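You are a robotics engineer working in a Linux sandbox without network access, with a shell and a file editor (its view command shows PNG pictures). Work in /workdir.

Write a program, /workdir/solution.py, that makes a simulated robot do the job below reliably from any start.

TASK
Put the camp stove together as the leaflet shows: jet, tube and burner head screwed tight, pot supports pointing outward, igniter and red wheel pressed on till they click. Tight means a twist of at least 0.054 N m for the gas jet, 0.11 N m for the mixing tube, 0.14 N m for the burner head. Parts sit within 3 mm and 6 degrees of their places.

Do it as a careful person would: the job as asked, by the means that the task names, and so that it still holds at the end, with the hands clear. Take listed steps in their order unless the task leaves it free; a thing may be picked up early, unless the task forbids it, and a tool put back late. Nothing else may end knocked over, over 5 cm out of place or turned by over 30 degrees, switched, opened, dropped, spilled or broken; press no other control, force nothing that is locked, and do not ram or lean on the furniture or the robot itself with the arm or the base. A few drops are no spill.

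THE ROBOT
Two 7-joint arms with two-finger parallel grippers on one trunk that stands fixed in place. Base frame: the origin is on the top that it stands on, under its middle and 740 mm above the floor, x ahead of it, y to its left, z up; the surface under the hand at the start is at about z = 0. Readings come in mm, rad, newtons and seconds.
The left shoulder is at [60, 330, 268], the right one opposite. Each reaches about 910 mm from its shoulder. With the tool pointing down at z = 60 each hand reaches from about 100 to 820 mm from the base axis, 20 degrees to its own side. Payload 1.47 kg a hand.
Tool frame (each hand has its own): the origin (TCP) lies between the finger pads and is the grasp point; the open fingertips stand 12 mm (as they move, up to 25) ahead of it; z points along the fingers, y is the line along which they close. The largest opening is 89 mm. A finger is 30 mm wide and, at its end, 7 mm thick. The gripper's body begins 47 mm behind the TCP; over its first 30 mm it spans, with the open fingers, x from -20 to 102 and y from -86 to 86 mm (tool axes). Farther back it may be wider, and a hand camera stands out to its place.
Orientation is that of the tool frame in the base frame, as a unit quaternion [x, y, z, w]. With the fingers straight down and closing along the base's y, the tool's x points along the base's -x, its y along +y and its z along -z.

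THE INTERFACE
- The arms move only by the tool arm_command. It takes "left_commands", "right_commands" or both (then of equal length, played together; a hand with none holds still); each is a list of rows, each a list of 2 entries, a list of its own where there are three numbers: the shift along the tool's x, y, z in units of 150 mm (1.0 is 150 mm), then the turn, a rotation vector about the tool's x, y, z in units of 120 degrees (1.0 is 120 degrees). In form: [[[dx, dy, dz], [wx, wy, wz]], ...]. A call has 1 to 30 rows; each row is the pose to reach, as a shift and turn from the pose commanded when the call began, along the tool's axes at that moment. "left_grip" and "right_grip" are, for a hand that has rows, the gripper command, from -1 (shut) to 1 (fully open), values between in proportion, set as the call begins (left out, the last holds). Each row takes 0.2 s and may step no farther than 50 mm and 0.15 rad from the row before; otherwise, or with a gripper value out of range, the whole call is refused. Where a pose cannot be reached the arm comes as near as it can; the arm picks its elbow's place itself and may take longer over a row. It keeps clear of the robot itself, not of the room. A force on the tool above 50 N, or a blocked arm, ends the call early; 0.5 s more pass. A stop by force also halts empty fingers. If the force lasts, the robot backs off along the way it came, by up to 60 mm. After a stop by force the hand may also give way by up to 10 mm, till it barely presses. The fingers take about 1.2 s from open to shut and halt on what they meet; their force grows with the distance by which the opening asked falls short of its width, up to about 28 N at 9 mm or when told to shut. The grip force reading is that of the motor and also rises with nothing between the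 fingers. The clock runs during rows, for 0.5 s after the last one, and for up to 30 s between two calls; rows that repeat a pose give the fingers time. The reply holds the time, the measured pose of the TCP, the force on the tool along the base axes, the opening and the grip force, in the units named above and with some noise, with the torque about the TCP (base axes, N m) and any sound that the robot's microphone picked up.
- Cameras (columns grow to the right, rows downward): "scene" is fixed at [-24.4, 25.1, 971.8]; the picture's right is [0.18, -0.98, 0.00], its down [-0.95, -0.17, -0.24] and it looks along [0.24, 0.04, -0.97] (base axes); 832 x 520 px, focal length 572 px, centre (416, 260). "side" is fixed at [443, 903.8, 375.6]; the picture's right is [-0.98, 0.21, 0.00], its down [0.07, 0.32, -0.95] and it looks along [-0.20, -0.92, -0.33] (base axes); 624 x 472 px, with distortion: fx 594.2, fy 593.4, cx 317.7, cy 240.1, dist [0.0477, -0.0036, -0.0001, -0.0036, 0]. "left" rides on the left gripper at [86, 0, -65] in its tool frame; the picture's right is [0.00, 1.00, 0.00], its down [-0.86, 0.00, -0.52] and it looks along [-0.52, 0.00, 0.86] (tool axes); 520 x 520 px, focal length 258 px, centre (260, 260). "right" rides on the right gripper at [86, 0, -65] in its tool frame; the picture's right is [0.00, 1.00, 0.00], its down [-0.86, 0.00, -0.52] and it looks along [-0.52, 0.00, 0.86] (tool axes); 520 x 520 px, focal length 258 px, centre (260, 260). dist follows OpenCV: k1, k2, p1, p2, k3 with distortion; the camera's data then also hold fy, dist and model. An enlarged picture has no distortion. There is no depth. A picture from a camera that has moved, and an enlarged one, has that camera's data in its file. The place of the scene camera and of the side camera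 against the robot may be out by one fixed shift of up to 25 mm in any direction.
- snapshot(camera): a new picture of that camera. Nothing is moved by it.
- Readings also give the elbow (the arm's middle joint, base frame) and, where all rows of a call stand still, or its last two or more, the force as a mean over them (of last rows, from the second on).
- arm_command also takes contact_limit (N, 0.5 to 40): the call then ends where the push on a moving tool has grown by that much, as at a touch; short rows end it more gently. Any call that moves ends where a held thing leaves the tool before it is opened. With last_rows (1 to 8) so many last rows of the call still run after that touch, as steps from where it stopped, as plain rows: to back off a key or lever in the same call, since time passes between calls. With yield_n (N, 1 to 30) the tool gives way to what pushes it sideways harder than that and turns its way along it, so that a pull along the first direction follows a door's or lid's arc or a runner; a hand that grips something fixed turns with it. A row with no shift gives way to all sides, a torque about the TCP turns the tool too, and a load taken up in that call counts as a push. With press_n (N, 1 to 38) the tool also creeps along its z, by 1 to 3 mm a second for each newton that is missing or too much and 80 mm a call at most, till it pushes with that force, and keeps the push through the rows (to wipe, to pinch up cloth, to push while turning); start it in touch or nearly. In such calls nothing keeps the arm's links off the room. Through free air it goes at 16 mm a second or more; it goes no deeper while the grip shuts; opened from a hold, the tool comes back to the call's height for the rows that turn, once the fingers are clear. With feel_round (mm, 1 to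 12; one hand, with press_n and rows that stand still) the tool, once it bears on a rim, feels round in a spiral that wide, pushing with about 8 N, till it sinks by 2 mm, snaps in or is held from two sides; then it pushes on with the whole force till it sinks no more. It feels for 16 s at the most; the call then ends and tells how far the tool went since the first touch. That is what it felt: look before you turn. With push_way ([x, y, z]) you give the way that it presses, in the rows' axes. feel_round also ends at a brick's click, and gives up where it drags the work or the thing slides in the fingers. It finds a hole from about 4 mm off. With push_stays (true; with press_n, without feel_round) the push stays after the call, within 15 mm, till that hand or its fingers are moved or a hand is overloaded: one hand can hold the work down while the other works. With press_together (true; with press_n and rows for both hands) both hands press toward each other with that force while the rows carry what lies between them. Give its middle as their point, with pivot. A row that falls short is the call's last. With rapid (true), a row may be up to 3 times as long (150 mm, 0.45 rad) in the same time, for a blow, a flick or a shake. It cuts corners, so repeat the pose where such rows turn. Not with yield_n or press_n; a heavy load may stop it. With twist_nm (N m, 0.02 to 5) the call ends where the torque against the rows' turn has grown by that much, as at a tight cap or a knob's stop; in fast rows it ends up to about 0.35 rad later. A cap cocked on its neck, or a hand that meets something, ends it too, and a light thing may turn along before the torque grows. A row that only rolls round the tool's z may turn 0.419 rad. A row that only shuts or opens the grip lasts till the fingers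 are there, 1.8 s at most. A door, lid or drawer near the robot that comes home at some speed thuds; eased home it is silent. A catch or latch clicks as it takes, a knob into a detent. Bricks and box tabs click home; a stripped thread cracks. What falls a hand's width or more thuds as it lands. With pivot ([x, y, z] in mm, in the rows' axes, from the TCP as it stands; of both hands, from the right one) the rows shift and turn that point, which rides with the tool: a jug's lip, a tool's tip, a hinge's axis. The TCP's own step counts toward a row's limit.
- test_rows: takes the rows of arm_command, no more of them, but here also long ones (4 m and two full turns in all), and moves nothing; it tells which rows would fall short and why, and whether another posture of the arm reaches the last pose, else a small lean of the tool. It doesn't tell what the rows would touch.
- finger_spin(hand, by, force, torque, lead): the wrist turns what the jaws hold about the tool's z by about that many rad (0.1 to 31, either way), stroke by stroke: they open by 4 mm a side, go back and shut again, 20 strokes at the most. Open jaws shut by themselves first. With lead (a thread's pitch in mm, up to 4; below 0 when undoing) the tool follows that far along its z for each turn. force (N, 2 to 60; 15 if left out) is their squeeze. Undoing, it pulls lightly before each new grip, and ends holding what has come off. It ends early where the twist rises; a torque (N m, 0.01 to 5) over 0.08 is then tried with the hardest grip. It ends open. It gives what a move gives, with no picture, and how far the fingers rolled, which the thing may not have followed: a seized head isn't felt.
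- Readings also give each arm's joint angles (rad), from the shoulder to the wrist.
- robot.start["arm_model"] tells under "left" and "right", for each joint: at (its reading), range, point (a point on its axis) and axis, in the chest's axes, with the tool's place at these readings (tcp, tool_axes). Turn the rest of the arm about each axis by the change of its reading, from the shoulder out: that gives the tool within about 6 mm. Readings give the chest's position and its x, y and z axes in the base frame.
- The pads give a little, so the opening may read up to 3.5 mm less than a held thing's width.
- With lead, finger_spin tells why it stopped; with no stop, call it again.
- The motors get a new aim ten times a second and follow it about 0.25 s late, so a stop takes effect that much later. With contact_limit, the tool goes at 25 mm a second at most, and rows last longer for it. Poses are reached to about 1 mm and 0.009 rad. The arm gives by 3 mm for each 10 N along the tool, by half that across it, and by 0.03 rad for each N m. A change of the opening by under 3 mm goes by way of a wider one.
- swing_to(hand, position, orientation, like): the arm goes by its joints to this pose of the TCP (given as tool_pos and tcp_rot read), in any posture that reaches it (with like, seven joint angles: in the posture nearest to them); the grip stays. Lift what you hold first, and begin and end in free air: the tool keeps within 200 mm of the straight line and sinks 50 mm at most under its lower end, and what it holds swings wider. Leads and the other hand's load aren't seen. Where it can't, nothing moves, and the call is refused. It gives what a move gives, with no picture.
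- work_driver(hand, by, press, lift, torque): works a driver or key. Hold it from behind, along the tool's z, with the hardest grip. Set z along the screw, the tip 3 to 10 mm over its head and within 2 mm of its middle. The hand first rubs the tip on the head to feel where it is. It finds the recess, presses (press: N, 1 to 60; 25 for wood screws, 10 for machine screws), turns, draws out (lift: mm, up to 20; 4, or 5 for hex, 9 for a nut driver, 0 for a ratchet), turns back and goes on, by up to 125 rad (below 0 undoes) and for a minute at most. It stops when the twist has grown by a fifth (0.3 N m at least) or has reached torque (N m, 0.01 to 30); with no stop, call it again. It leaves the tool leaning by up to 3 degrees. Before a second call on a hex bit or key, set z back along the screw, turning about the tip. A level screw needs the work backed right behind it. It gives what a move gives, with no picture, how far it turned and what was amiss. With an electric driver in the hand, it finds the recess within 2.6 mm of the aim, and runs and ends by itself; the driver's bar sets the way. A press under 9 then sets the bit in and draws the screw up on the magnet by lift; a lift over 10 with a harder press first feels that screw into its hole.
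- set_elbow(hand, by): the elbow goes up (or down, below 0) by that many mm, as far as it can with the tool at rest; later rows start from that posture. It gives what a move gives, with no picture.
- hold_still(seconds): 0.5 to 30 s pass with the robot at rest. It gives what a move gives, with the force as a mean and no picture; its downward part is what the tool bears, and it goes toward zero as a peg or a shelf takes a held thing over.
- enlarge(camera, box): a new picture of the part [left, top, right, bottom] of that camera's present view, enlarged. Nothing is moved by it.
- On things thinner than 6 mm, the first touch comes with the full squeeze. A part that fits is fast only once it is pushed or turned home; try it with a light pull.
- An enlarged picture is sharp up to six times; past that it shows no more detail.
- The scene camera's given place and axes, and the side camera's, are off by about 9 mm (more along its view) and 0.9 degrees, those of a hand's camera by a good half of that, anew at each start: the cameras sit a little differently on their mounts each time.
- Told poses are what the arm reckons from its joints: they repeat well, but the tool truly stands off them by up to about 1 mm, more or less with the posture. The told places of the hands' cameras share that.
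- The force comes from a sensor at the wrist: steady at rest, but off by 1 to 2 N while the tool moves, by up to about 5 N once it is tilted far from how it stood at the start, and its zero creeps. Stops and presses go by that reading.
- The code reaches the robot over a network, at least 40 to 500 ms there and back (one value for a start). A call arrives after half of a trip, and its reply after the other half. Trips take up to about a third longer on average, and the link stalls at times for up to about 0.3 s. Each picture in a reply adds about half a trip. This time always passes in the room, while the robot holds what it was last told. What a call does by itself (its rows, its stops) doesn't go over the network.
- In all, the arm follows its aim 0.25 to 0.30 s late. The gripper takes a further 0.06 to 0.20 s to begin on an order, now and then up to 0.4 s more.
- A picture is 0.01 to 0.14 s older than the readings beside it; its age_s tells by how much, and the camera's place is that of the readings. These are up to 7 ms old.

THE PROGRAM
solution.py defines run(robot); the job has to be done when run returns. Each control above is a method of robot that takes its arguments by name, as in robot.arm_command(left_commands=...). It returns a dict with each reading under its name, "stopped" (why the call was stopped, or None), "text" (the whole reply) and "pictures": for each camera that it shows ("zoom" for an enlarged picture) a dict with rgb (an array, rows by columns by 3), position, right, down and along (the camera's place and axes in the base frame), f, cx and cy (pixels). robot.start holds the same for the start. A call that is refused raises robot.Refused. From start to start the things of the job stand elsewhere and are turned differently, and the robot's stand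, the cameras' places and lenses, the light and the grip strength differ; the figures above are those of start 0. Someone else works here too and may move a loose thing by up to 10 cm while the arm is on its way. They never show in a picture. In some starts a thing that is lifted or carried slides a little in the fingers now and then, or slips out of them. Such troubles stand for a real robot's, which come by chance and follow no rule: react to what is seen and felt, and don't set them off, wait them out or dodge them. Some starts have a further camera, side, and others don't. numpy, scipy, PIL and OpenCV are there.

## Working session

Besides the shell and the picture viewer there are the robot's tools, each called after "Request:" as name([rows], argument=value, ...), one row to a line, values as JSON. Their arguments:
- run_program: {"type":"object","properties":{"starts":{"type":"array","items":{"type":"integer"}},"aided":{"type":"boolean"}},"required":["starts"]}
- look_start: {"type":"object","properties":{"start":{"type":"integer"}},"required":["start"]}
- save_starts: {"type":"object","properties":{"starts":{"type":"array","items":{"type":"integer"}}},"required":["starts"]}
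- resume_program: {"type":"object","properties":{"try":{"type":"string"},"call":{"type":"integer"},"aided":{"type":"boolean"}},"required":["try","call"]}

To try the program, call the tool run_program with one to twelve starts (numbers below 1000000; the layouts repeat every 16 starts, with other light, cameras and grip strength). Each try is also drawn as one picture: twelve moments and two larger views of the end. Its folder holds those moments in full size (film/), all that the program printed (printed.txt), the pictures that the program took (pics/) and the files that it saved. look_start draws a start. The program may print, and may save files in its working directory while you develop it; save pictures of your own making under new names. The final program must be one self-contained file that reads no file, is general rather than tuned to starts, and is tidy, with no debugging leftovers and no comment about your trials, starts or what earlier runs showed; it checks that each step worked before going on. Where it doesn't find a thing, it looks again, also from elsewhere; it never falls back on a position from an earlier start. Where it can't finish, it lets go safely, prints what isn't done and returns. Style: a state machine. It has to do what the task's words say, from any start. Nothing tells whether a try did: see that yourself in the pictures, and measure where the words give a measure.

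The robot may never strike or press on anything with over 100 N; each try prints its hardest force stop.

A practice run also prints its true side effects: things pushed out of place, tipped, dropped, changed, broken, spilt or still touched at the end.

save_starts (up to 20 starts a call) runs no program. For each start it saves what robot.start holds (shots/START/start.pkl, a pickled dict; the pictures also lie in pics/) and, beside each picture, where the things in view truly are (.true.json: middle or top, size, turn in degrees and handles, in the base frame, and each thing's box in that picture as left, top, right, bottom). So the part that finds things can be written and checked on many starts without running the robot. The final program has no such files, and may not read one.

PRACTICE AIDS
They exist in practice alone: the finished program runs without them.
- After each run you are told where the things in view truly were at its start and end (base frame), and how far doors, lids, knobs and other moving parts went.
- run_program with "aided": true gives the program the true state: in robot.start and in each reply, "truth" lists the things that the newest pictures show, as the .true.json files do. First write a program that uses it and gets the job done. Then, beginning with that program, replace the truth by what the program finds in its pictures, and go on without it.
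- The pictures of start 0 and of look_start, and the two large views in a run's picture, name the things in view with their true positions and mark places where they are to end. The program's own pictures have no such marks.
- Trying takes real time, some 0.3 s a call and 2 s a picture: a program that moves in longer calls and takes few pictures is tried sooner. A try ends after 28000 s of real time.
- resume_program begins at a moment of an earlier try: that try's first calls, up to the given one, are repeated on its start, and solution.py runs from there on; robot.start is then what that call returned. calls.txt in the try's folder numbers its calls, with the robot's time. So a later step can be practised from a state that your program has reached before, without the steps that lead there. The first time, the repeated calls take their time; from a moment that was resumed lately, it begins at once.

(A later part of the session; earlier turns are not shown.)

```bash
cd /workdir; cat src/g_plan.py
```

```text
# ---------------------------------------------------------------- choosing grips, ways and places

FLYING_GAP = 155        # under the hand or its load, on the way
PICK_PLAY = 14          # how much wider than a part the fingers open to take it, and to let it go
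RELEASE_PLAY = 8
NARROW_PLAY = 6         # to take it from a tight place
MOST_LEAN = 70 * DEG
VIEW_TURN = 110 * DEG
MEETING_HEIGHT = 280
NUDGE_OPENING = 4
NUDGE_WAY = 40
NUDGE_COST = 70         # a fallen part is rather pushed to a better place than taken by a worse grip than this


@dataclass
class Pick:
    cost: float
    part: Thing
    arm: Arm
    tool: Pose
    play: float = PICK_PLAY
    push: tuple = ()        # of a nudge: the way that the shut fingers go from there

    @property
    def width(self):
        return NUDGE_OPENING if self.push else grip_width(self.part.kind, self.part.pose.inverse() @ self.tool)


@dataclass
class Target:
    cost: float
    holder: Thing           # None for the table
    seat: Pose
    entry: float            # how far over its seat the part meets the holder

    @property
    def pose(self):
        return self.holder.pose @ self.seat if self.holder else self.seat


def cost_of(choice):
    return choice.cost


def grip_on(kind, yaw=0.0, lean=0.0, offset=0.0):
    """The tool in the frame of the part that it grips; the part lies at the offset along the tool's x."""
    height = max(kind.hold, 2 + 15 * abs(math.sin(lean)) + offset * math.sin(lean))
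    return (Pose.flat(kind.hold_x, 0, height, yaw) @ FLIP @ Pose.turn(y=lean)
            @ Pose((-offset, 0, -fingertips(kind.width))))


def grip_yaws(kind):
    if kind is JET:
        return np.arange(30, 360, 60) * DEG
    return np.arange(0, 360, 180 if kind is SUPPORT else 15) * DEG


def upright_grips(kind):
    """The grips on a standing part, by style: the cost of the style and the tools in the part's frame."""
    styles = [(0, 0, 0)] + [(0, lean, 0 if kind is SUPPORT else -6 * np.sign(lean)) for lean in (-10, 10, -17, 17, -24, 24, -31)]
    if kind is IGNITER:
        styles += [(0, lean, offset) for lean, offset in ((0, -5), (0, 5), (-10, -6), (10, 6), (-17, -6), (17, 6))]
    styles += [(30, lean, offset) for lean in (0, -5, 5, -10, 10) for offset in (-9, 9)]
    return [(cost + abs(lean) / 3 + abs(offset) / 9, [grip_on(kind, yaw, lean * DEG, offset) for yaw in grip_yaws(kind)])
            for cost, lean, offset in styles]


def upper_face(support):
    """The normal of the face that a fallen support turns upward, in its own frame; None if it stands on its edge."""
    return np.array([0, math.copysign(1, support.R[2, 1]), 0]) if abs(support.R[2, 1]) > abs(support.R[2, 0]) else None


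def lying_support_grips(pose):
    """The same for a fallen support: by the edges of its stem or head if it lies flat, else by its stem's faces.

    If one edge lies higher than the other, the hand stays level or follows that roll.
    """
    heights, rolls = (16, 8, 24, 0, 32, -5, 40, 48, -9), [0]
    face = upper_face(pose)
    if face is None:
        face = np.array([math.copysign(1, pose.R[2, 0]), 0, 0])
        places = [(0, height, SUPPORT.width, depth) for height in heights for depth in (5, 2, -0.5) if height > -5]
    else:
        places = [(0, height, STEM_WIDTH, 5) for height in heights] + [(9.5, z, HEAD_WIDTH, 5) for z in (87, 95, 79)]
        level = np.clip(turn_about(UP, face, pose.R[2]), -25 * DEG, 25 * DEG)
        rolls = [level] + [0] * int(abs(level) > 5 * DEG)
    styles = []
    for camera_side, roll, (x, height, width, depth), lean in product((-UP, UP), rolls, places, (0, -12, 12, -24, 24)):
        up = Pose.turn(z=roll)(face)
        tips = Pose((x, 0, height) - up * (depth + width / 2 * abs(math.sin(roll))),
                    np.c_[camera_side, np.cross(camera_side, up), -up])
        grip = tips @ Pose.turn(y=lean * DEG) @ Pose((0, 0, -fingertips(width) - 12 * math.tan(abs(lean) * DEG)))
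        too_deep = max(0, -3.5 - hand_heights(pose @ grip, width)[0])
        if too_deep < 3:
            cost = abs(height - 16) / 4 + 2 * (5 - depth) + abs(lean) + 35 * (not can_hand_over(grip))
            styles.append((cost + 6 * (roll != rolls[0]), [grip @ Pose((0, 0, -too_deep))]))
    return sorted(styles, key=lambda style: style[0])


def above_ground(cloud, part, tool):
    """The cloud less what a dropped part lies on, which the fingers may touch."""
    up = UP
    if part.kind is SUPPORT and part.fallen and upper_face(part.pose) is not None:
        up = unit(np.cross(part.pose.axis, tool.R[:, 1]))
        up *= math.copysign(1, up[2])
    return cloud[cloud @ up > (part.cloud @ up).min() + 2.5]


def touches(points, way):
    """Tools whose shut fingers stand just behind a part that is to be pushed one way, each with its cost and level."""
    offsets = points - points.mean(0)
    for across in (0, -12, 12, -24, 24):
        lane = points[np.abs(offsets @ np.cross(UP, way) - across) < 4]
        if len(lane):
            hit = lane[(lane @ way).argmin()].copy()
            level = points[np.linalg.norm((points - hit)[:, :2], axis=1) < 6, 2].min()
            hit[2] = level + 0.8 if level > 2.5 else -1.5
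            for quarter, lean in product(range(4), (0, -14, 14, -28, 28)):
                tool = (downward(hit, bearing(way) + quarter * 90 * DEG) @ Pose.turn(y=lean * DEG)
                        @ Pose((15 * np.sign(lean), 0, -fingertips(NUDGE_OPENING))))
                if np.sign(lean) * tool.R[:, 0] @ way < 0.5:
                    yield abs(across) / 3 + abs(lean) / 3, tool, max(level, 2)


def can_hand_over(grip):
    """Whether a hand that holds a support like this leaves the other hand room to take it from above."""
    return grip.R[2, 0] < -0.96 and grip.p[2] < 55


def fallen_grips(kind, pose):
    """The same for a fallen part.

    Best, the hand leans over the part's top, to lean the other way as it stands the part up. Where there is no room
    for that, any grip will do that gets the part to a free place.
    """
    if kind is SUPPORT:
        return lying_support_grips(pose)
    waist, bottom = pose((0, 0, kind.hold + 4.5)), pose(kind.cloud)[:, 2].min()
    yaws = bearing(pose.axis) + np.arange(0, math.tau if pose.axis[2] < -0.95 else 1e-3, 30 * DEG)
    ways = [(waist, yaws, lean * DEG, offset) for lean, offset in product((0, -10, -20, -27, -35), (-10, -3, 6))]
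    if abs(pose.axis[2]) < 0.45:
        ways += [(waist, yaws + math.pi, 0, offset) for offset in (-8, 0, 8)]
        ways += [(pose(kind.middle), yaws + side * 90 * DEG, 0, offset) for side in (-1, 1) for offset in (-8, 0, 8)]
    styles = []
    for (centre, yaws, lean, offset), depth in product(ways, (10, 2.5)):
        depth = min(depth, (centre[2] - bottom - 1.5 + (15 - offset) * math.sin(lean)) / math.cos(lean))
        tools = [pose.inverse() @ downward(centre, yaw) @ Pose.turn(y=lean) for yaw in yaws]
        grips = [tool @ Pose((-offset, 0, depth - fingertips(grip_width(kind, tool)))) for tool in tools]
        down = landing(kind, grips[0].inverse())
        if depth >= 1:
            styles.append((angle_between(down.axis, UP) / (2 * DEG) + down(kind.cloud)[:, 2].min()
                           + 3 * max(0, 5 - depth) + abs(offset) / 9 + 20 * (centre is not waist), grips))
    return sorted(styles, key=lambda style: style[0])


def grip_width(kind, grip):
    if kind is SUPPORT and abs(grip.R[0, 1]) > 0.7:
        return STEM_WIDTH if grip.p[2] < 66 else HEAD_WIDTH
    return kind.height if abs(grip.R[2, 1]) > 0.7 else kind.width


def landing(kind, held):
    """How a held part comes down on the table: as upright as the hand's lean allows, the fingers off the table."""
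    grip = held.inverse()
    lean = math.atan2(grip.R[2, 0], -grip.R[2, 2])
    if lean_of(grip) < STEEP:
        return Pose()
    can_erect = kind is not SUPPORT and grip.R[2, 0] > -0.1 and abs(grip.R[2, 1]) < 0.3
    lean = min(lean % math.tau, MOST_LEAN) * can_erect
    for less in ticks(0, 16 * DEG, 2 * DEG):
        pose = kind.resting(FLIP @ Pose.turn(y=lean - less) @ Pose(R=held.R))
        pose = pose.moved(UP * max(0, 1 - hand_heights(pose @ grip, grip_width(kind, grip))[0]))
        if hand_heights(pose @ grip, grip_width(kind, grip))[3:].min() > 7:
            break
    return pose.moved(-pose(kind.middle) * (1, 1, 0))


def backed_off(tool, part):
    """The pose from which a part is looked at and taken."""
    return tool @ Pose((0, 0, tool.inverse()(part.cloud)[:, 2].min() - fingertips(part.kind.width) - 22))


class Planner:
    def __init__(self, table):
        self.table = table
        self.failed = []

    def strain(self, arm, tool, opening, cloud):
        """How awkward a pose of the hand is; infinite where it is out of reach or in the way of something."""
        to_other = min(span(point - self.table.other(arm).shoulder) for point in tool([(0, 0, 0), (0, 0, -247)]))
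        if to_other < 220 or hand_heights(tool, opening)[3:].min() < 6:
            return math.inf
        if not arm.reaches(tool) or not arm.reaches(tool.moved(UP * 150)):
            return math.inf
        gaps = np.inf
        for rise in (0, 12, 24, 36) if lean_of(tool) > 2 * DEG else [0]:
            gaps = np.minimum(gaps, hand_gaps(tool.moved(UP * rise), opening, cloud))
            if gaps[:3].min() < 1.5 or gaps[3:].min() < 5:
                return math.inf
        radius, roll = arm.polar(tool)[0], abs(arm.posture(tool)[0][6])
        failures = sum(tried is arm and span(pose.p - tool.p) < 40 and np.trace(pose.R.T @ tool.R) > 2.97
                       for tried, pose in self.failed)
        return (np.sum(20 / gaps) + 0.3 * roll + max(0, roll - 150 * DEG) * 25
                + max(0, radius - 560, 260 - radius) / 30 + max(0, 280 - to_other) / 5
                + 10 * arm.cramped(tool) + 40 * failures)

    @staticmethod
    def hidden(tool, point, cloud):
        eye = tool(CAMERA_MOUNT.p)
        way = unit(eye - point)
        along = (cloud - point) @ way
        return bool(np.any((along > 10) & (np.linalg.norm(cloud - point - np.outer(along, way), axis=1) < 16)))

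    def best_pick(self, parts, active):
        """Of several parts the most awkward goes first, while it still has the choice of seats."""
        choices = []
        for part in parts:
            picks = [pick for arm in self.table.arms for pick in self.picks(part, arm, active)]
            if not part.on and all(part.fallen and pick.cost > NUDGE_COST for pick in picks):
                picks += self.nudges(part, active)
            choices += [min(picks, key=cost_of)] if picks else []
        return max(choices, key=cost_of, default=None)

    def nudges(self, part, active):
        """Pushes that take a part out of a tight place."""
        table, points = self.table, part.cloud
        clouds = [table.obstacles(arm, part.middle, but=part) for arm in table.arms]
        neighbours = KDTree(clouds[0])

        def trouble(way):
            gaps = [neighbours.query(points + way * gone + 4 * UP)[0] for gone in ticks(10, NUDGE_WAY, 10)]
            end = part.middle + way * NUDGE_WAY
            radius = min(span(end - arm.shoulder) for arm in table.arms)
            return (600 * max(np.mean(gap < 3.5) for gap in gaps) + np.mean(40 - gaps[-1].clip(0, 40))
                    + max(0, 290 - radius) / 3 + span(end - table.base.pose.p) / 30)

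        ways = [heading(bearing(part.pose.R[:, 1]) + a * DEG) for a in range(0, 360, 20)]
        troubles = np.array([trouble(way) for way in ways])
        options = [(more + cost, way, tool, level) for way, more in zip(ways, troubles - troubles.min())
                   for cost, tool, level in touches(points, way)]
        found = []
        for cost, way, tool, level in sorted(options, key=lambda option: option[0]):
            if NUDGE_COST + cost > min((pick.cost for pick in found), default=NUDGE_COST + 80):
                break
            starts = (tool.moved(-way * back) for back in range(4, 44, 3))
            start = next((pose for pose in starts if hand_gaps(pose, NUDGE_OPENING, points).min() > 4), None)
            push = way * (4 + NUDGE_WAY)
            for arm, cloud in zip(table.arms, clouds) if start else ():
                strain = max(self.strain(arm, start.moved(push * share), NUDGE_OPENING, cloud[cloud[:, 2] > level + 0.5])
                             for share in (0, 0.5, 1))
                if strain < math.inf:
                    found.append(Pick(NUDGE_COST + cost + strain + 6 * (arm is not active), part, arm, start, 0, tuple(push)))
        return found

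    def picks(self, part, arm, active):
        kind = part.kind
        around = self.table.obstacles(arm, part.pose.p, but=part)
        found = []
        styles = fallen_grips(kind, part.pose) if part.fallen else upright_grips(kind)
        for play, (style, grips) in product((PICK_PLAY, NARROW_PLAY), styles):
            style += 40 * (play < PICK_PLAY)
            onward, opening = None, grip_width(kind, grips[0]) + play
            cloud = above_ground(around, part, part.pose @ grips[0]) if part.disturbed else around
            for grip in grips:
                tool, least = part.pose @ grip, min((pick.cost for pick in found), default=math.inf)
                cost = style + self.strain(arm, tool, opening, cloud) if style < least else math.inf
                if cost >= least:
                    continue
                if onward is None or kind is SUPPORT:
                    target = self.best_seat(part, arm, grip.inverse())
                    onward = target.cost if target else 0 if part.fallen else math.inf if kind is SUPPORT else 60
                cost += onward + 4 * self.hidden(backed_off(tool, part), part.middle, cloud)
                cost += angle_between(tool.R[:, 0], arm.aim.R[:, 0]) + span(tool.p - arm.aim.p) / 400 if arm is active else 6
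                if cost < math.inf:
                    found.append(Pick(cost, part, arm, tool, play))
        return found

    def free_arc(self, part, arm):
        """The least and most roll between which the hand can turn a part on its thread."""
        kind, seat = part.kind, self.table.base.pose @ part.kind.seats[0]
        cloud = self.table.obstacles(arm, seat.p, but=part)
        radius, azimuth, height, _ = arm.polar(seat @ grip_on(kind))
        best, run = [], []
        for roll in np.arange(-160, 161, 10) * DEG:
            tool = arm.at_polar(radius, azimuth, height, roll)
            gaps = hand_gaps(tool, kind.width + RELEASE_PLAY, cloud)
            run = run + [roll] if arm.reaches(tool) and gaps[:3].min() > 1.5 and gaps[3:].min() > 8 else []
            best = max(best, run, key=len)
        return (best[0], best[-1]) if len(best) > 13 else None

    def best_seat(self, part, arm, held):
        """The best way to bring the part, held like this, to its place on the stove."""
        kind, base = part.kind, self.table.base
        cloud = self.table.obstacles(arm, base.pose.p, but=part)
        arc = self.free_arc(part, arm) if kind.twist else (-math.pi, math.pi)
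        if arc is None or lean_of(held.inverse()) > STEEP:
            return None
        if kind is SUPPORT:
            seats = self.table.vacant(base, SOCKETS, but=part)
        else:
            seats = [kind.seats[0] @ Pose.turn(z=yaw * DEG) for yaw in range(0, 360, 15)]
        targets = []
        for seat in seats:
            tool = base.pose @ seat @ held.inverse()
            roll = arm.polar(tool)[3]
            cost = self.strain(arm, tool, kind.width + RELEASE_PLAY, cloud)
            if kind.twist:
                cost += 0.6 * (arc[1] - roll) + 15 / (arc[1] - arc[0])
            if cost < math.inf and arc[0] <= roll <= arc[1]:
                targets.append(Target(cost, base, seat, kind.entry - seat.p[2]))
        return min(targets, key=cost_of, default=None)

    def best_stopover(self, part, arm, overview):
        """The best place to put the part down at, so that it can be taken anew by either hand."""
        table, kind = self.table, part.kind
        steep = part.held_steeply
        if kind is SUPPORT and not steep and not part.setbacks:
            places = [(table.rest, slot @ LEAN_IN_SLOT, 8) for slot in table.vacant(table.rest, SLOTS)]
        else:
            things = np.vstack([thing.cloud for thing in table.things if thing.known and thing is not part])
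            takers = [arm] if part.disturbed else table.arms
            spots = [spot for spot in table_grid(*WORK_AREA, 30).reshape(-1, 3)
                     if all(260 < span(spot - taker.shoulder) < 620 for taker in takers) and spot[0] > 130
                     and np.linalg.norm((things - spot)[:, :2], axis=1).min() > kind.size / 2 + 35
                     and overview.read(overview.bare, table_grid(spot, max(40, kind.size / 2), 10)).mean() > 0.8]
            spots.sort(key=lambda spot: span(spot - arm.aim.p))
            down = landing(kind, part.place)
            places = [(None, Pose.flat(*spot, yaw * DEG) @ down, 0)
                      for spot in (spots if steep else spots[:10]) for yaw in range(0, 360, 20)]
        targets = [Target(0, *place) for place in places]
        cloud, backdrop = table.obstacles(arm, table.base.pose.p, but=part, radius=750), table.backdrop()
        for target in targets:
            tool = target.pose @ part.place.inverse()
            target.cost = span(tool.p - arm.aim.p) / 60 + self.strain(arm, tool, arm.opening + RELEASE_PLAY, cloud)
            if steep and target.cost < math.inf:
                target.cost += 60 - hand_gaps(tool.moved(UP * 100), FULL_OPENING, backdrop).min()
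        return min((target for target in targets if target.cost < math.inf), key=cost_of, default=None)

    def best_meeting(self, part, giver):
        """Where a support that was taken lying flat is held upright, and how the other hand takes it there."""
        taker = self.table.other(giver)
        grips = upright_grips(SUPPORT)[0][1]
        onward = [min(getattr(self.best_seat(part, taker, grip.inverse()), "cost", 60), 60) for grip in grips]
        clouds = [self.table.obstacles(arm, WORK_AREA[0], but=part, radius=600) for arm in (giver, taker)]
        meetings = []
        for x, y, yaw in product((240, 300, 360), (-60, 0, 60), range(0, 360, 30)):
            place = Pose.flat(x, y, MEETING_HEIGHT, yaw * DEG)
            giving = place @ part.place.inverse()
            if giving.axis[1] * giver.outward < -0.8:
                cost = self.strain(giver, giving, FULL_OPENING, clouds[0]) + abs(giving.axis[0]) + abs(y) / 60
                meetings += [(cost + more + self.strain(taker, place @ grip, FULL_OPENING, clouds[1]), giving, grip)
                             for grip, more in zip(grips, onward)]
        cost, giving, grip = min(meetings, key=lambda meeting: meeting[0])
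        if cost == math.inf:
            raise Blocked("the hands can't meet")
        return giving, grip

    def overlook(self, arm, point):
        """The lowest pose over a place from which the hand can roll on, so that its camera sees it from three sides."""
        radius, azimuth, _, _ = arm.polar(Pose(point))
        setbacks = self.setbacks(arm)
        poses = [arm.at_polar(max(230, min(radius, 660) - 30 * setbacks - back), azimuth, height,
                              (110 + 20 * (setbacks % 3)) * DEG) for back in (0, 60, 120) for height in (140, 200, 250)]
        cloud = self.table.obstacles(arm, poses[0].p, radius=330)
        return next((pose for pose in poses if all(hand_gaps(pose @ Pose.turn(z=turn), FULL_OPENING, cloud).min() > 25
                                                   for turn in ticks(0, 2 * VIEW_TURN, 20 * DEG))), poses[-1].at_height(300))

    def setbacks(self, arm):
        return sum(tried is arm for tried, _ in self.failed)

    def viewpoints(self, part, active):
        """Poses over the stove from which a camera sees a fitted part, the best first; a support must show its side."""
        height = max(thing.cloud[:, 2].max() for thing in self.table.on(self.table.base)) + 47
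        found = []
        for arm in self.table.arms:
            radius, azimuth, _, _ = arm.polar(part.pose)
            cloud = self.table.obstacles(arm, part.pose.p, but=part)
            for roll in np.arange(-150, 151, 30) * DEG:
                tool = arm.at_polar(np.clip(radius, 230, 620), azimuth, height, roll)
                camera = tool @ CAMERA_MOUNT
                sight = part.pose.inverse()(camera.p)
                poor = (part.kind is SUPPORT and abs(sight[1]) < abs(sight[0]) or self.hidden(tool, part.middle, cloud)
                        or angle_between(camera.axis, unit(part.middle - camera.p)) > 30 * DEG)
                cost = self.strain(arm, tool, FULL_OPENING, cloud) + 30 * poor
                cost += 2 * abs(roll - arm.polar(arm.aim)[3]) if arm is active else 20
                if cost < math.inf:
                    found.append(Pick(cost, part, arm, tool))
        return sorted(found, key=cost_of)

    def route(self, arm, goal):
        """Poses high over the table through which the arm can swing to the goal without meeting the leaflet."""
        hang = max([25] + [arm.pose.p[2] - thing.cloud[:, 2].min() for thing in self.table.on(arm)])
        hang += 110 * (max(lean_of(arm.aim), lean_of(goal)) > STEEP)
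        backdrop = self.table.backdrop()

        def gap(tool):
            return hand_gaps(tool.moved(UP * (10 - hang)), 60, backdrop).min()

        for level in (FLYING_GAP + hang, 325 + hang):
            first, last = (pose.at_height(max(level, pose.p[2])) for pose in (arm.aim, goal))
            needed = min(30, gap(first), gap(last)) - 3
            for limit in (math.inf, 450, 350, 260):
                ends = [arm.polar(first), arm.polar(last)]
                stops = [np.r_[limit, end[1:]] for end in ends if end[0] > limit + 20]
                way = [ends[0], *stops, ends[1]]
                if all(gap(arm.at_polar(*(a + (b - a) * t))) >= needed
                       for a, b in zip(way, way[1:]) for t in np.linspace(0.1, 0.9, 9)):
                    return [first, *(arm.at_polar(*stop) for stop in stops), last]
        raise Blocked("no way past the leaflet")

    def lookouts(self, near):
        """Poses from which the hands' cameras see the table, the nearest to a place first."""
        backdrop = self.table.backdrop()
        rings = [(280, (-85, -35, 15))] + [(500, (-70, -40, -10, 15))] * self.table.leaflet.known
        poses = [(arm, arm.at_polar(radius, arm.outward * azimuth * DEG, 330, 0)) for arm in self.table.arms
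                 for radius, azimuths in rings for azimuth in azimuths]
        safe = [(arm, pose) for arm, pose in poses if hand_gaps(pose.at_height(0), 90, backdrop).min() > 20]
        return sorted(safe, key=lambda item: span(item[1].p - near))
```

```bash
cd /workdir; sed -n 1,360p src/h_job.py
```

```text
# ---------------------------------------------------------------- the job

PITCH = 1.5
THREAD_TURN = 3 * math.tau
FREE_TURN = 930 * DEG       # so far a thread runs without any resistance
TIGHTENING_ROOM = 45 * DEG
GOOD_FIT = 0.5
STATES_PER_STEP = 84


class State(Enum):
    SURVEY = auto()
    CALIBRATE = auto()
    NEXT = auto()
    SEARCH = auto()
    APPROACH = auto()
    STUDY = auto()
    AIM = auto()
    NUDGE = auto()
    GRASP = auto()
    CARRY = auto()
    HAND_OVER = auto()
    LOWER = auto()
    SCREW = auto()
    PRESS = auto()
    CHECK = auto()
    RECOVER = auto()
    INSPECT = auto()
    DONE = auto()
    GIVE_UP = auto()


def good_fit(kind, quality):
    """The ribs of the wheel blur its outline, so less of it can match."""
    return quality > (0.7 * GOOD_FIT if kind is WHEEL else GOOD_FIT)


class Job:
    def __init__(self, robot):
        self.robot = robot
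        readings = dict(robot.start)
        self.arms = [Arm(robot, side, readings) for side in ("left", "right")]
        self.table = Table(self.arms)
        self.planner = Planner(self.table)
        self.uncalibrated = list(self.arms)
        self.scene_shift = np.zeros(3)
        self.overview = None
        self.part = self.pick = self.target = self.goal = None
        self.last_seen = WORK_AREA[0]
        self.turned = 0.0
        self.fastened = False
        self.effort = self.inspections = 0

    def run(self):
        state = State.SURVEY
        while state not in (State.DONE, State.GIVE_UP):
            self.effort += 1
            try:
                state = getattr(self, state.name.lower())() if self.effort <= STATES_PER_STEP else State.GIVE_UP
            except (Blocked, Lost) as trouble:
                print(f"{state.name.lower()}: {trouble}")
                self.effort += isinstance(trouble, Struck) * STATES_PER_STEP // 3
                if isinstance(trouble, Blocked) and self.goal:
                    self.planner.failed.append((self.arm, self.goal))
                if self.arm.load:
                    self.arm.load.setbacks += 1
                state = State.RECOVER
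        self.finish()

    # ---- moving

    def use(self, arm):
        self.park(self.table.other(arm))
        self.arm = arm

    def park(self, arm):
        if not arm.parked:
            self.fly(arm, arm.parking)
            arm.parked = True

    def fly(self, arm, goal, onward=None, **options):
        top = max(arm.aim.p[2], goal.p[2])
        high = top > FLYING_GAP - 10
        if span(goal.p - arm.aim.p) < (60 if high else 15) and abs(arm.polar(goal)[3] - arm.polar(arm.aim)[3]) < 0.6 + high:
            corner = (goal if goal.p[2] < top else arm.aim).at_height(top)
            if span(goal.p - arm.aim.p) > 3 and abs(goal.p[2] - arm.aim.p[2]) > 10:
                arm.line(corner)
        else:
            first, *others = self.planner.route(arm, goal)
            if first.p[2] > arm.aim.p[2] + 1:
                arm.line(first)
            for pose in others:
                arm.swing(pose, onward if pose is others[-1] else None)
        if options or np.linalg.norm((arm.aim.inverse() @ goal).vector()) > 1e-3:
            arm.line(goal, **options)
        arm.parked = False

    def get_clear(self):
        """Lets go of what is not being carried, and rises."""
        arm = self.arm
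        if arm.squeezing and not arm.load:
            arm.set_fingers(arm.opening + RELEASE_PLAY)
        above = arm.aim.at_height(max(arm.aim.p[2], 200))
        try:
            arm.line(above, step=20)
        except Blocked:
            arm.swing(above.moved(unit(arm.parking.p - above.p) * 60))

    def withdraw(self, distance):
        self.arm.line(self.arm.aim @ Pose((0, 0, -distance)), step=20)

    # ---- looking

    def look_around(self, point, radius=150):
        return self.table.update(self.arm.look(point, 2.4 * radius), (point, radius))

    def look_from_above(self, only_missing):
        for arm in self.arms:
            self.park(arm)
        self.overview = View.of(self.robot.snapshot(camera="scene")["pictures"]["scene"])
        self.overview.camera = self.overview.camera.moved(self.scene_shift)
        self.table.update(self.overview, WORK_AREA, only_missing)

    def measure_holder(self, holder):
        """Measures where the base or the rest stands; False if it isn't where it was."""
        flat = Pose.flat(*holder.pose.p[:2], 0, holder.pose.yaw)
        view = self.arm.look(holder.middle, holder.kind.size + 30)
        spread = (5, 5, 1.5, 0.004, 0.004, 0.2) if holder is self.table.base else (5, 5, 0, 0, 0, 0.1)
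        for turns in ((0, -4, 4), range(-24, 25, 4)):
            pose, quality = locate(holder.kind.solids, [flat @ Pose.turn(z=a * DEG) for a in turns], view, 8, spread,
                                   self.table.blockers(self.arm, holder))
            if quality > 0.75:
                break
        if quality > GOOD_FIT:
            holder.place = pose
        return quality > GOOD_FIT

    def measure_part(self, part, poses, radius, spread, **options):
        view = self.arm.look(poses[0](part.kind.middle), 1.2 * part.kind.size + 3 * radius)
        pose, quality = locate(part.kind.solids, poses, view, radius, spread, self.table.blockers(self.arm, part),
                               **options)
        return pose if good_fit(part.kind, quality) else None

    def measure_load(self):
        """Measures how the part sits in the fingers, which may have let it slide; False if it can't be made out.

        A support that is held by its faces shows only its edge to the camera, so it is felt into place instead.
        """
        arm, part = self.arm, self.part
        if part.kind is SUPPORT and abs(part.place.R[1, 1]) > 0.7:
            return True
        along = (arm.pose.R[:, 0], arm.pose.R[:, 2])
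        spread = (4, 4, 4, 0.03, 0.03, 0.03 * bool(part.kind.period))
        pose = self.measure_part(part, [part.pose], 4, spread, along=along)
        if pose is None:
            swung = [arm.pose @ Pose.turn(y=a * DEG) @ part.place for a in (0, -8, 8, -16, 16, -24, 24)]
            pose = self.measure_part(part, [pose.moved(-14 * UP) for pose in swung], 20, spread, along=along)
        if pose is not None:
            part.place = arm.pose.inverse() @ pose
        return pose is not None

    def measure_fitted(self, part):
        """Where the part is against its seat on the stove, or None if it doesn't show there."""
        kind, base = part.kind, self.table.base
        seat = min(kind.seats, key=lambda seat: span(seat.p - part.place.p))
        if kind is SUPPORT:
            turns = [Pose.turn(x=a * DEG, y=b * DEG) for a in (0, -2, 2) for b in ticks(-3, 4, 1)]
            heights, spread = (0, 6, 10, 14, 18), (1, 1, 1, 0.03, 0.01, 0.05)
        else:
            turns = kind.turns(6 * DEG)
            heights, spread = ticks(0, kind.entry - seat.p[2], 2), (0.7, 0.7, 4, 0.01, 0.01, 0.3 * bool(kind.period))
        poses = [base.pose @ seat @ Pose((0, 0, z)) @ turn for z in heights for turn in turns]
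        pose = self.measure_part(part, poses, 1.5, spread)
        if pose is None:
            return None
        part.put(base.pose.inverse() @ pose, base)
        return seat.inverse() @ part.place

    # ---- the states

    def survey(self):
        self.look_from_above(only_missing=False)
        return State.NEXT

    def calibrate(self):
        """Finds how a hand's camera really sits, from three views of the stove base."""
        base = self.table.base
        for arm in self.arms:
            arm.park_away_from(base.pose.p)
        self.use(self.uncalibrated[0])
        arm, sights = self.arm, []
        self.goal = first = self.planner.overlook(arm, base.pose.p)
        self.fly(arm, first.at_height(max(first.p[2], 200)))
        from_afar = base.pose.p
        if not self.table.update_thing(base, arm.look(base.pose.p, 400), (base.pose.p, 130)):
            base.lose()
            return State.SEARCH
        arm.line(first)
        while len(sights) < 3:
            if sights:
                arm.roll(VIEW_TURN)
            view, pose = arm.look(base.middle, 240), base.pose
            nearer = unit(view.camera.p - pose.p)
            for reach, turns in ((30, [0]), (10, [0, -4, 4])):
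                poses = [Pose.flat(*pose.p, pose.yaw + turn * DEG).moved(nearer * reach * depth)
                         for depth in ticks(-0.8, 0.8, 0.3) for turn in turns]
                pose, quality = locate(BASE.solids, poses, view, reach, (20, 20, 10, 0.02, 0.02, 0.2),
                                       self.table.blockers(arm, base), steps=22)
            if quality < GOOD_FIT:
                raise Blocked("the stove base doesn't show well from here")
            sights.append((arm.pose, view.camera.inverse() @ pose))

        def misfit(x):
            back = Pose.flat(x[6], x[7], 0, x[8]).inverse()
            errors = [(back @ tool @ CAMERA_MOUNT @ Pose.step(x[:6]) @ seen).vector() for tool, seen in sights]
            return np.r_[np.ravel(np.multiply(errors, (1, 1, 1, 100, 100, 100))), x[:6] * (0.03, 0.03, 0.03, 20, 20, 20)]

        fit = least_squares(misfit, np.r_[np.zeros(6), base.pose.p[:2], base.pose.yaw])
        if np.abs(fit.fun[:-6]).max() > 1.2 + 0.3 * self.planner.setbacks(arm):
            raise Blocked("the views of the stove base don't agree")
        arm.mount = CAMERA_MOUNT @ Pose.step(fit.x[:6])
        measured = Pose.flat(fit.x[6], fit.x[7], 0, fit.x[8])
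        if len(self.uncalibrated) == len(self.arms) and span(measured.p - from_afar) < 50:
            self.scene_shift = measured.p - from_afar
            self.table.shift(self.scene_shift)
        base.place, base.measured = measured, True
        self.uncalibrated.remove(arm)
        self.effort, self.planner.failed = 0, []
        return State.NEXT

    def next(self):
        if not (self.table.base.known and self.table.leaflet.known):
            return State.SEARCH
        if self.uncalibrated:
            return State.CALIBRATE
        for arm in self.arms:
            if arm.load:
                self.use(arm)
                return State.CARRY
        waiting = self.waiting()
        if not waiting:
            return State.INSPECT
        if not any(part.known for part in waiting):
            return State.SEARCH
        return State.APPROACH

    def waiting(self):
        """The parts of the leaflet's first step that isn't done."""
        for kind in ORDER:
            parts = [thing for thing in self.table.things if thing.kind is kind and not thing.done]
            if parts:
                return parts
        return []

    def search(self):
        def found():
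            return (self.table.base.known and self.table.leaflet.known
                    and (self.uncalibrated or any(part.known for part in self.waiting())))

        self.look_from_above(only_missing=True)
        for arm, pose in self.planner.lookouts(self.last_seen):
            if found():
                break
            self.use(arm)
            self.goal = pose
            self.fly(arm, pose, opening=None if arm.load else FULL_OPENING)
            self.table.update(arm.look(pose.at_height(0).p, 700), (pose.at_height(0).p, 330), only_missing=True)
        if not found():
            self.effort += STATES_PER_STEP // 4
            self.table.false_leads = []
            for part in self.waiting():
                part.disturbed, part.elusive = bool(part.kind.tilts), part.disturbed
        return State.NEXT

    def give_up_sighting(self, thing):
        self.table.false_leads += [thing.middle] * thing.disturbed
        thing.lose()

    def doubt(self, part):
        part.doubts += 1
        if part.doubts > 3:
            self.give_up_sighting(part)

    def plan_pick(self, parts):
        self.pick = self.planner.best_pick(parts, self.arm)
        if self.pick is None:
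            self.effort += STATES_PER_STEP // 12
            for part in parts:
                if not part.on:
                    self.give_up_sighting(part)
            raise Blocked(f"no grip on the {parts[0].kind.name} is within reach")
        self.part, self.goal = self.pick.part, self.pick.tool

    def hover(self, least_height):
        """Brings the handier arm to where it overlooks a dropped part."""
        spot = self.part.middle
        self.use(min(self.arms, key=lambda arm: abs(span(spot - arm.shoulder) - 380) + 60 * (arm is not self.arm)
                     + 60 * self.planner.setbacks(arm)))
        self.goal = self.planner.overlook(self.arm, spot)
        self.fly(self.arm, self.goal.at_height(max(self.goal.p[2], least_height)), opening=FULL_OPENING)

    def approach(self):
        parts = [part for part in self.waiting() if part.known]
        sound = [part for part in parts if not part.disturbed]
        self.part = parts[0]
        if sound:
            self.plan_pick(sound)
            self.use(self.pick.arm)
            self.fly(self.arm, backed_off(self.pick.tool, self.part).at_height(200), self.goal, opening=FULL_OPENING)
        elif self.part.kind is SUPPORT:
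            return State.STUDY
        else:
            self.hover(200)
        standing = self.part.on or self.part
        self.last_seen = standing.middle * (1, 1, 0)
        if standing not in self.look_around(self.last_seen):
            print(f"the {standing.kind.name} isn't where it was")
            self.give_up_sighting(standing)
            return State.NEXT
        return State.AIM if sound else State.STUDY

    def study(self):
        """A dropped part may lie or lean any way, so it is looked at from three sides."""
        part, kind, table, spot = self.part, self.part.kind, self.table, self.part.middle
        self.last_seen, part.disturbed = spot * (1, 1, 0), True
        self.hover(0)
        arm, views = self.arm, []
        while len(views) < 3:
            if views:
                arm.roll(VIEW_TURN)
            views.append(arm.look(spot, 1.6 * kind.size + 45))
        holders = [holder for holder in (table.rest, table.base)
                   if holder in table.neighbours(part) and self.measure_holder(holder)]
        seats = [(holder, holder.pose @ seat) for holder in holders if kind is SUPPORT
                 for seat in table.vacant(holder, SLOTS if holder is table.rest else SOCKETS, but=part)]
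        others = [other.shape for other in table.neighbours(part)]
        pose, quality = (fit_support(views, spot, [seat for _, seat in seats], others) if kind is SUPPORT
                         else fit_dropped(views, kind, spot, others))
        if not good_fit(kind, quality):
            self.give_up_sighting(part)
            return State.NEXT
        part.put(pose)
        for holder, seat in seats:
            if span(seat.p - pose.p) < 9 and not part.fallen:
                part.put(holder.pose.inverse() @ pose, holder)
                if holder is table.base and self.in_place(seat.inverse() @ pose):
                    return self.tick_off(part)
        hemmed_in = any(other.known and not other.disturbed for other in self.waiting()) and all(
            pick.cost > NUDGE_COST for hand in self.arms for pick in self.planner.picks(part, hand, arm))
        return State.NEXT if hemmed_in else State.AIM

    def aim(self):
        self.plan_pick([self.part])
        self.use(self.pick.arm)
        arm, part, kind = self.arm, self.part, self.part.kind
        self.fly(arm, backed_off(self.pick.tool, part), self.goal,
                 opening=self.pick.width + self.pick.play + 6 * bool(part.on))
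        if part.disturbed:
            return State.NUDGE if self.pick.push else State.GRASP
```

```bash
cd /workdir; sed -n 361,720p src/h_job.py
```

```text
        if part.on:
            pose = self.measure_holder(part.on) and self.measure_part(
                part, [part.pose @ lean for lean in SIDE_LEANS], 2, (0, 1, 0, 0.03, 0, 0.05), along=[part.pose.R[:, 1]])
        else:
            pose = self.measure_part(part, [part.pose @ turn for turn in kind.turns(6 * DEG)], 8,
                                     (5, 5, 0, 0, 0, 0.3 * bool(kind.period)))
        if not pose:
            part.disturbed = bool(kind.tilts)
            self.planner.failed.append((arm, self.pick.tool))
            self.doubt(part)
            return State.NEXT
        part.place = part.on.pose.inverse() @ pose if part.on else pose
        self.plan_pick([part])
        way = (arm.aim.inverse() @ backed_off(self.pick.tool, part)).vector()
        near = self.pick.arm is arm and np.linalg.norm(way[:3]) < 15 and np.linalg.norm(way[3:]) < 0.6
        return State.GRASP if near else State.AIM

    def reach_down(self):
        """Brings the fingers down beside the part; by one that lies low they may go till they touch what it lies on."""
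        arm, part, tool, width = self.arm, self.part, self.pick.tool, self.pick.width
        lies_low = part.fallen or self.pick.push
        if not -1 < arm.opening - width - self.pick.play < 1 + 7 * bool(part.on):
            arm.set_fingers(width + self.pick.play)
        over = backed_off(tool, part) @ Pose((0, 0, 16))
        arm.line(over)
        if self.pick.play < PICK_PLAY:
            arm.centre_on(over.p)
        if arm.line(tool.moved(arm.aim.p - over.p), step=10, contact_limit=5 if lies_low else 8):
            if not lies_low or arm.distance_to(tool) > 5.5:
                raise Blocked(f"the fingers met something on the way to the {part.kind.name}")
            arm.line(arm.aim.moved(UP * (0.2 + fingertips(width) - fingertips(arm.opening))))

    def nudge(self):
        """Pushes a part that offers no grip to where it does."""
        arm, part = self.arm, self.part
        self.reach_down()
        if arm.line(arm.aim.moved(self.pick.push + UP * 0.3), step=5, contact_limit=5):
            self.planner.failed.append((arm, self.pick.tool))
        arm.line(arm.aim.moved(unit(self.pick.push) * -4))
        part.lose()
        return State.RECOVER

    def grasp(self):
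        arm, tool = self.arm, self.pick.tool
        self.reach_down()
        arm.centre_on(tool.p)
        self.shut_on(arm, tool, self.pick.width)
        arm.line(arm.aim.moved(UP * 30), step=6)
        self.measure_load()
        return State.CARRY

    def shut_on(self, arm, tool, width):
        part = self.part
        arm.set_fingers(0)
        if not -min(3.5, width - 1) < arm.opening - width < 3:
            if not isinstance(part.on, Arm):
                self.doubt(part)
            raise Blocked(f"the fingers didn't shut on the {part.kind.name}")
        off_centre = arm.pose.inverse()(tool.p)[1]
        part.put((arm.pose.inverse() @ part.pose).moved((0, -off_centre, 0)), arm)
        arm.load, part.setbacks = part, 0

    def hand_over(self):
        """Holds a support that was taken lying flat upright in the air, and takes it from above with the other hand."""
        giver, taker, part = self.arm, self.table.other(self.arm), self.part
        self.goal, grip = self.planner.best_meeting(part, giver)
        self.fly(giver, self.goal)
        self.measure_load()
        tool = part.pose @ grip
        try:
            taker.swing(tool.moved(UP * 70))
            taker.line(tool.moved(UP * 30), opening=SUPPORT.width + PICK_PLAY + 6)
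            if taker.line(tool, step=10, contact_limit=5):
                raise Blocked("the hands met something as they came together")
            with suppress(Blocked):     # the call ends if this draws the support out of the giver's fingers
                taker.set_fingers(0)
            self.shut_on(taker, tool, SUPPORT.width)
        except Blocked:
            taker.set_fingers(SUPPORT.width + PICK_PLAY + 6)
            self.park(taker)
            raise
        self.arm = taker
        giver.set_fingers(max(giver.opening, STEM_WIDTH) + PICK_PLAY)
        giver.line(giver.aim @ Pose((0, 0, -70)), step=20)
        self.park(giver)
        return State.CARRY

    def carry(self):
        arm, part, table = self.arm, self.part, self.table
        hopeful = part.setbacks < 2
        if hopeful and part.kind is SUPPORT and can_hand_over(part.place.inverse()):
            return State.HAND_OVER
        self.target = target = (hopeful and self.planner.best_seat(part, arm, part.place)
                                or self.planner.best_stopover(part, arm, self.overview))
        if target is None:
            return State.GIVE_UP
        self.goal = tool = target.pose @ part.place.inverse()
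        below = [target.holder, *table.on(target.holder)] if target.holder else []
        highest = max((thing.cloud[:, 2].max() - target.pose.p[2] for thing in below), default=20)
        self.fly(arm, tool.moved(UP * (highest + 18)), tool)
        if not self.measure_load():
            self.target = self.planner.best_stopover(part, arm, self.overview)
            return State.CARRY if self.target is None else State.LOWER
        return State.LOWER if target.holder is None or self.measure_holder(target.holder) else self.find_holder_again()

    def find_holder_again(self):
        holder = self.target.holder
        print(f"the {holder.kind.name} isn't where it was")
        self.arm.line(self.arm.aim.at_height(250))
        self.last_seen = holder.pose.p
        holder.lose()
        self.look_around(self.last_seen)
        return State.NEXT

    def lower(self):
        arm, part, kind, target = self.arm, self.part, self.part.kind, self.target

        def seated_tool():
            tool = target.pose @ part.place.inverse()
            if angle_between(tool.axis, arm.aim.axis) < 1.5 * DEG:
                tool = Pose(R=(Pose.turn(z=wrap(tool.yaw - arm.aim.yaw)) @ arm.aim).R)
                tool = tool.moved(target.pose.p - tool(part.place.p))
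            return tool

        self.goal = tool = seated_tool()
        if span(tool.p - arm.aim.p) > 15:
            self.fly(arm, tool.at_height(max(arm.aim.p[2], tool.p[2] + 60)))
        may_slide = kind.height - kind.hold if kind is SUPPORT else 0
        over = tool.moved(UP * (target.entry + may_slide + 6))
        if arm.aim.p[2] - over.p[2] > 25:
            arm.line(over.at_height(arm.aim.p[2]))
            if arm.line(over, step=5, contact_limit=5):
                raise Blocked(f"the {kind.name} met something on the way down")
            if target.holder and not self.measure_holder(target.holder):
                return self.find_holder_again()
            tool = seated_tool()
        arm.line(tool.moved(UP * (target.entry + may_slide + 4)))
        on_stove = target.holder is self.table.base
        resting = on_stove * (THREAD_TURN / math.tau * PITCH if kind.twist else 3 if kind.clicks else 0)
        allowed = max(resting + 2, min(may_slide, target.entry) - 3) if target.holder else math.inf
        arm.sounds = ""
        if not self.feel_way_in(tool, allowed):
            arm.line(tool.at_height(max(arm.aim.p[2], over.p[2]) + 8), step=5)
            raise Blocked(f"the {kind.name} doesn't go in")
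        self.turned, self.fastened = 0.0, not (kind.twist or kind.clicks)
        if on_stove and kind.clicks:
            return State.PRESS
        self.let_go(target.seat.moved(UP * resting), target.holder)
        if on_stove:
            return State.SCREW if kind.twist else State.CHECK
        arm.line(backed_off(arm.aim, part), step=15)
        if kind is SUPPORT and not part.on:
            self.last_seen = part.middle * (1, 1, 0)
            part.lose()
            return State.RECOVER
        if not (part.on or part.fallen):
            part.put(Pose.flat(*part.pose.p[:2], 0, part.pose.yaw))
        return State.NEXT

    def feel_way_in(self, tool, allowed):
        """Lowers the part until it touches, and tries close by while that is more than allowed over its seat."""
        arm = self.arm
        if self.part.kind is SUPPORT:
            shifts = [self.target.pose.R[:, 0] * x for x in (-2.5, 2.5, -5, 5, -7.5, 7.5)]
        else:
            shifts = [heading(k * 144 * DEG) * (0.8 if k < 5 else 1.7) for k in range(10)]
        for shift in [np.zeros(3), *shifts]:
            if shift.any():
                arm.line(arm.aim.moved(UP * 2))
                arm.line(tool.moved(shift).at_height(arm.aim.p[2]), step=2, contact_limit=3)
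            arm.centre_on(tool.p + shift)
            for force in (4, 5):
                arm.line(arm.aim.at_height(tool.p[2] - 2.5), step=2 if force == 4 else 1, contact_limit=force)
                if arm.pose.p[2] - tool.p[2] <= allowed:
                    return True
        return False

    def let_go(self, place, holder):
        self.part.put(place, holder)
        self.arm.set_fingers(max(self.arm.opening, self.part.kind.width) + RELEASE_PLAY)

    def take_hold(self, roll=None):
        """Grips the part where it sits on the stove, from straight above and at the given roll."""
        arm, part = self.arm, self.part
        centre = part.pose((0, 0, part.kind.hold)) + UP * fingertips(part.kind.width)
        if part.kind is IGNITER:
            centre += unit((centre - self.table.base.pose.p) * (1, 1, 0)) * 5
        if arm.line(downward(centre, arm.aim.yaw), step=10, contact_limit=8):
            raise Blocked(f"the fingers met something beside the {part.kind.name}")
        if roll is not None:
            arm.roll(arm.polar(arm.aim)[3] - roll)
        arm.centre_on(centre)
        slack = arm.twist
        arm.set_fingers(0)
        if abs(arm.opening - part.kind.width) > 3.5:
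            raise Blocked(f"the fingers didn't shut on the {part.kind.name}")
        return slack

    def wind(self, angle, step, **options):
        """Turns the part on its thread and keeps track of it; tells whether the twist has risen."""
        arm, part = self.arm, self.part
        before = arm.polar(arm.pose)[3]
        stopped = arm.roll(angle, step, **options)
        turned = before - arm.polar(arm.pose)[3]
        self.turned += turned
        height = max(THREAD_TURN - self.turned, 0) / math.tau * PITCH
        part.place = Pose.flat(0, 0, part.kind.seats[0].p[2] + height, part.place.yaw - turned)
        return stopped

    def screw(self):
        arm, part, kind = self.arm, self.part, self.part.kind
        arc = self.planner.free_arc(part, arm)
        if arc is None:
            raise Blocked(f"no room to turn the {kind.name}")

        def room():
            return arm.polar(arm.pose)[3] - arc[0]

        snug = False
        while self.turned < THREAD_TURN + 2 * math.tau:
            start = arc[1]
            if kind is JET:
                start -= (arm.polar(arm.pose)[1] + start - part.pose.yaw - 30 * DEG) % (60 * DEG)
            slack = self.take_hold(start)
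            if not snug and self.turned < FREE_TURN - 0.3:
                snug = self.wind(min(room(), FREE_TURN - self.turned), 0.41, press_n=3, twist_nm=0.09)
            if not snug and room() > TIGHTENING_ROOM + 0.2:
                snug = self.wind(room() - TIGHTENING_ROOM, 0.1, press_n=7, twist_nm=0.07)
            while snug and room() > 0.1 and not self.fastened:
                self.wind(0.1 if arm.twist - slack < 0.04 else 0.05, 0.035, pause=2, press_n=8)
                self.fastened = arm.twist - slack >= kind.twist
            if self.fastened:
                print(f"{kind.name}: {arm.twist - slack:.2f} N m after {self.turned / math.tau:.2f} turns")
            self.let_go(part.place, part.on)
            if self.fastened:
                break
        return State.CHECK

    def press(self):
        arm = self.arm
        if not arm.load:
            self.take_hold()
        for force in (16, 16, 19, 22):
            if "snap" not in arm.sounds:
                arm.stay(8, press_n=force, push_way=(-UP @ arm.aim.R).tolist())
        self.fastened = "snap" in arm.sounds
        self.let_go(self.part.kind.seats[0], self.table.base)
        return State.CHECK

    def check(self):
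        arm, part, kind = self.arm, self.part, self.part.kind
        self.withdraw(max(0, part.cloud[:, 2].max() + 47 - arm.aim.p[2]))
        error = self.examine(part, from_here=kind is not SUPPORT)
        print(f"the {kind.name} doesn't show in its place" if error is None else
              f"{kind.name}: {error.p[2]:.1f} mm high, {span(error.p):.1f} mm aside, "
              f"leaning by {angle_between(error.axis, UP) / DEG:.1f} degrees")
        if self.in_place(error) and self.fastened:
            return self.tick_off(part)
        if kind is SUPPORT:
            return State.STUDY
        if error is None:
            self.last_seen = part.pose.p
            part.lose()
            return State.NEXT
        self.fastened, self.turned = False, FREE_TURN
        if not (kind.twist or kind.clicks):
            return State.AIM
        self.use(arm)
        self.fly(arm, downward(part.pose((0, 0, kind.height + 47)), arm.aim.yaw), opening=kind.width + RELEASE_PLAY)
        return State.SCREW if kind.twist else State.PRESS

    def tick_off(self, part):
        part.done, self.effort, self.planner.failed, self.table.false_leads = True, 0, [], []
        return State.NEXT

    def examine(self, part, from_here):
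        """How far a fitted part is off its seat, or None if it doesn't show; looks from elsewhere before finding fault."""
        found = None
        for viewpoint in [None] * from_here + self.planner.viewpoints(part, self.arm)[:5:2]:
            if viewpoint:
                self.use(viewpoint.arm)
                self.fly(self.arm, viewpoint.tool, opening=FULL_OPENING)
            self.measure_holder(self.table.base)
            found = self.measure_fitted(part) or found
            if self.in_place(found):
                break
        return found

    @staticmethod
    def in_place(error):
        return bool(error) and abs(error.p[2]) < 1.8 and span(error.p) < 2.8 and angle_between(error.axis, UP) < 5 * DEG

    def recover(self):
        """Gets the hand clear after a trouble, and sees what has become of the part."""
        arm, part, base = self.arm, self.part, self.table.base
        self.goal = None
        if arm.load and arm.opening < 1:
            self.last_seen = arm.pose.at_height(0).p
            arm.load = None
            part.lose()
        self.get_clear()
        if arm.load:
            return State.CARRY
        if part and part.place is None:
            arm.set_fingers(FULL_OPENING)
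            self.look_around(self.last_seen, 200)
            if part.kind is SUPPORT:
                part.place = part.place or Pose(self.last_seen)
                return State.STUDY
            if not part.known and base.known and span(base.pose(part.kind.seats[0].p) - self.last_seen) < 15:
                part.put(part.kind.seats[0], base)
                self.fastened = not (part.kind.twist or part.kind.clicks)
        if part and part.on is base and not part.done:
            return State.CHECK
        return State.NEXT if self.overview else State.SURVEY

    def inspect(self):
        """A last look at the parts that still show; one that has left its place is taken up again."""
        self.inspections += 1
        for part in self.table.on(self.table.base):
            if part.kind not in (JET, TUBE, COLLAR) and not self.in_place(self.examine(part, from_here=True)):
                self.part, part.done, self.fastened = part, False, True
                return State.CHECK if self.inspections < 3 else State.GIVE_UP
        return State.DONE

    def set_down(self):
        arm, part = self.arm, self.arm.load
        if part:
            target = self.planner.best_stopover(part, arm, self.overview)
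            if target:
                self.fly(arm, (target.pose @ part.place.inverse()).moved(UP * 40))
            arm.line(arm.aim.at_height(0), step=3, contact_limit=4)

    def finish(self):
        """Sets down what is still held, takes the hands away and tells how it went."""
        for self.arm in sorted(self.arms, key=lambda arm: arm.parked):
            with suppress(Blocked, Lost):
                self.set_down()
            with suppress(Blocked):
                self.arm.load = None
                self.get_clear()
                self.park(self.arm)
        left = [thing.kind.name for kind in dict.fromkeys(ORDER) for thing in self.table.things
                if thing.kind is kind and not thing.done]
        print("Not done: " + ", ".join(left) if left else "The stove is put together.")


def run(robot):
    Job(robot).run()
```

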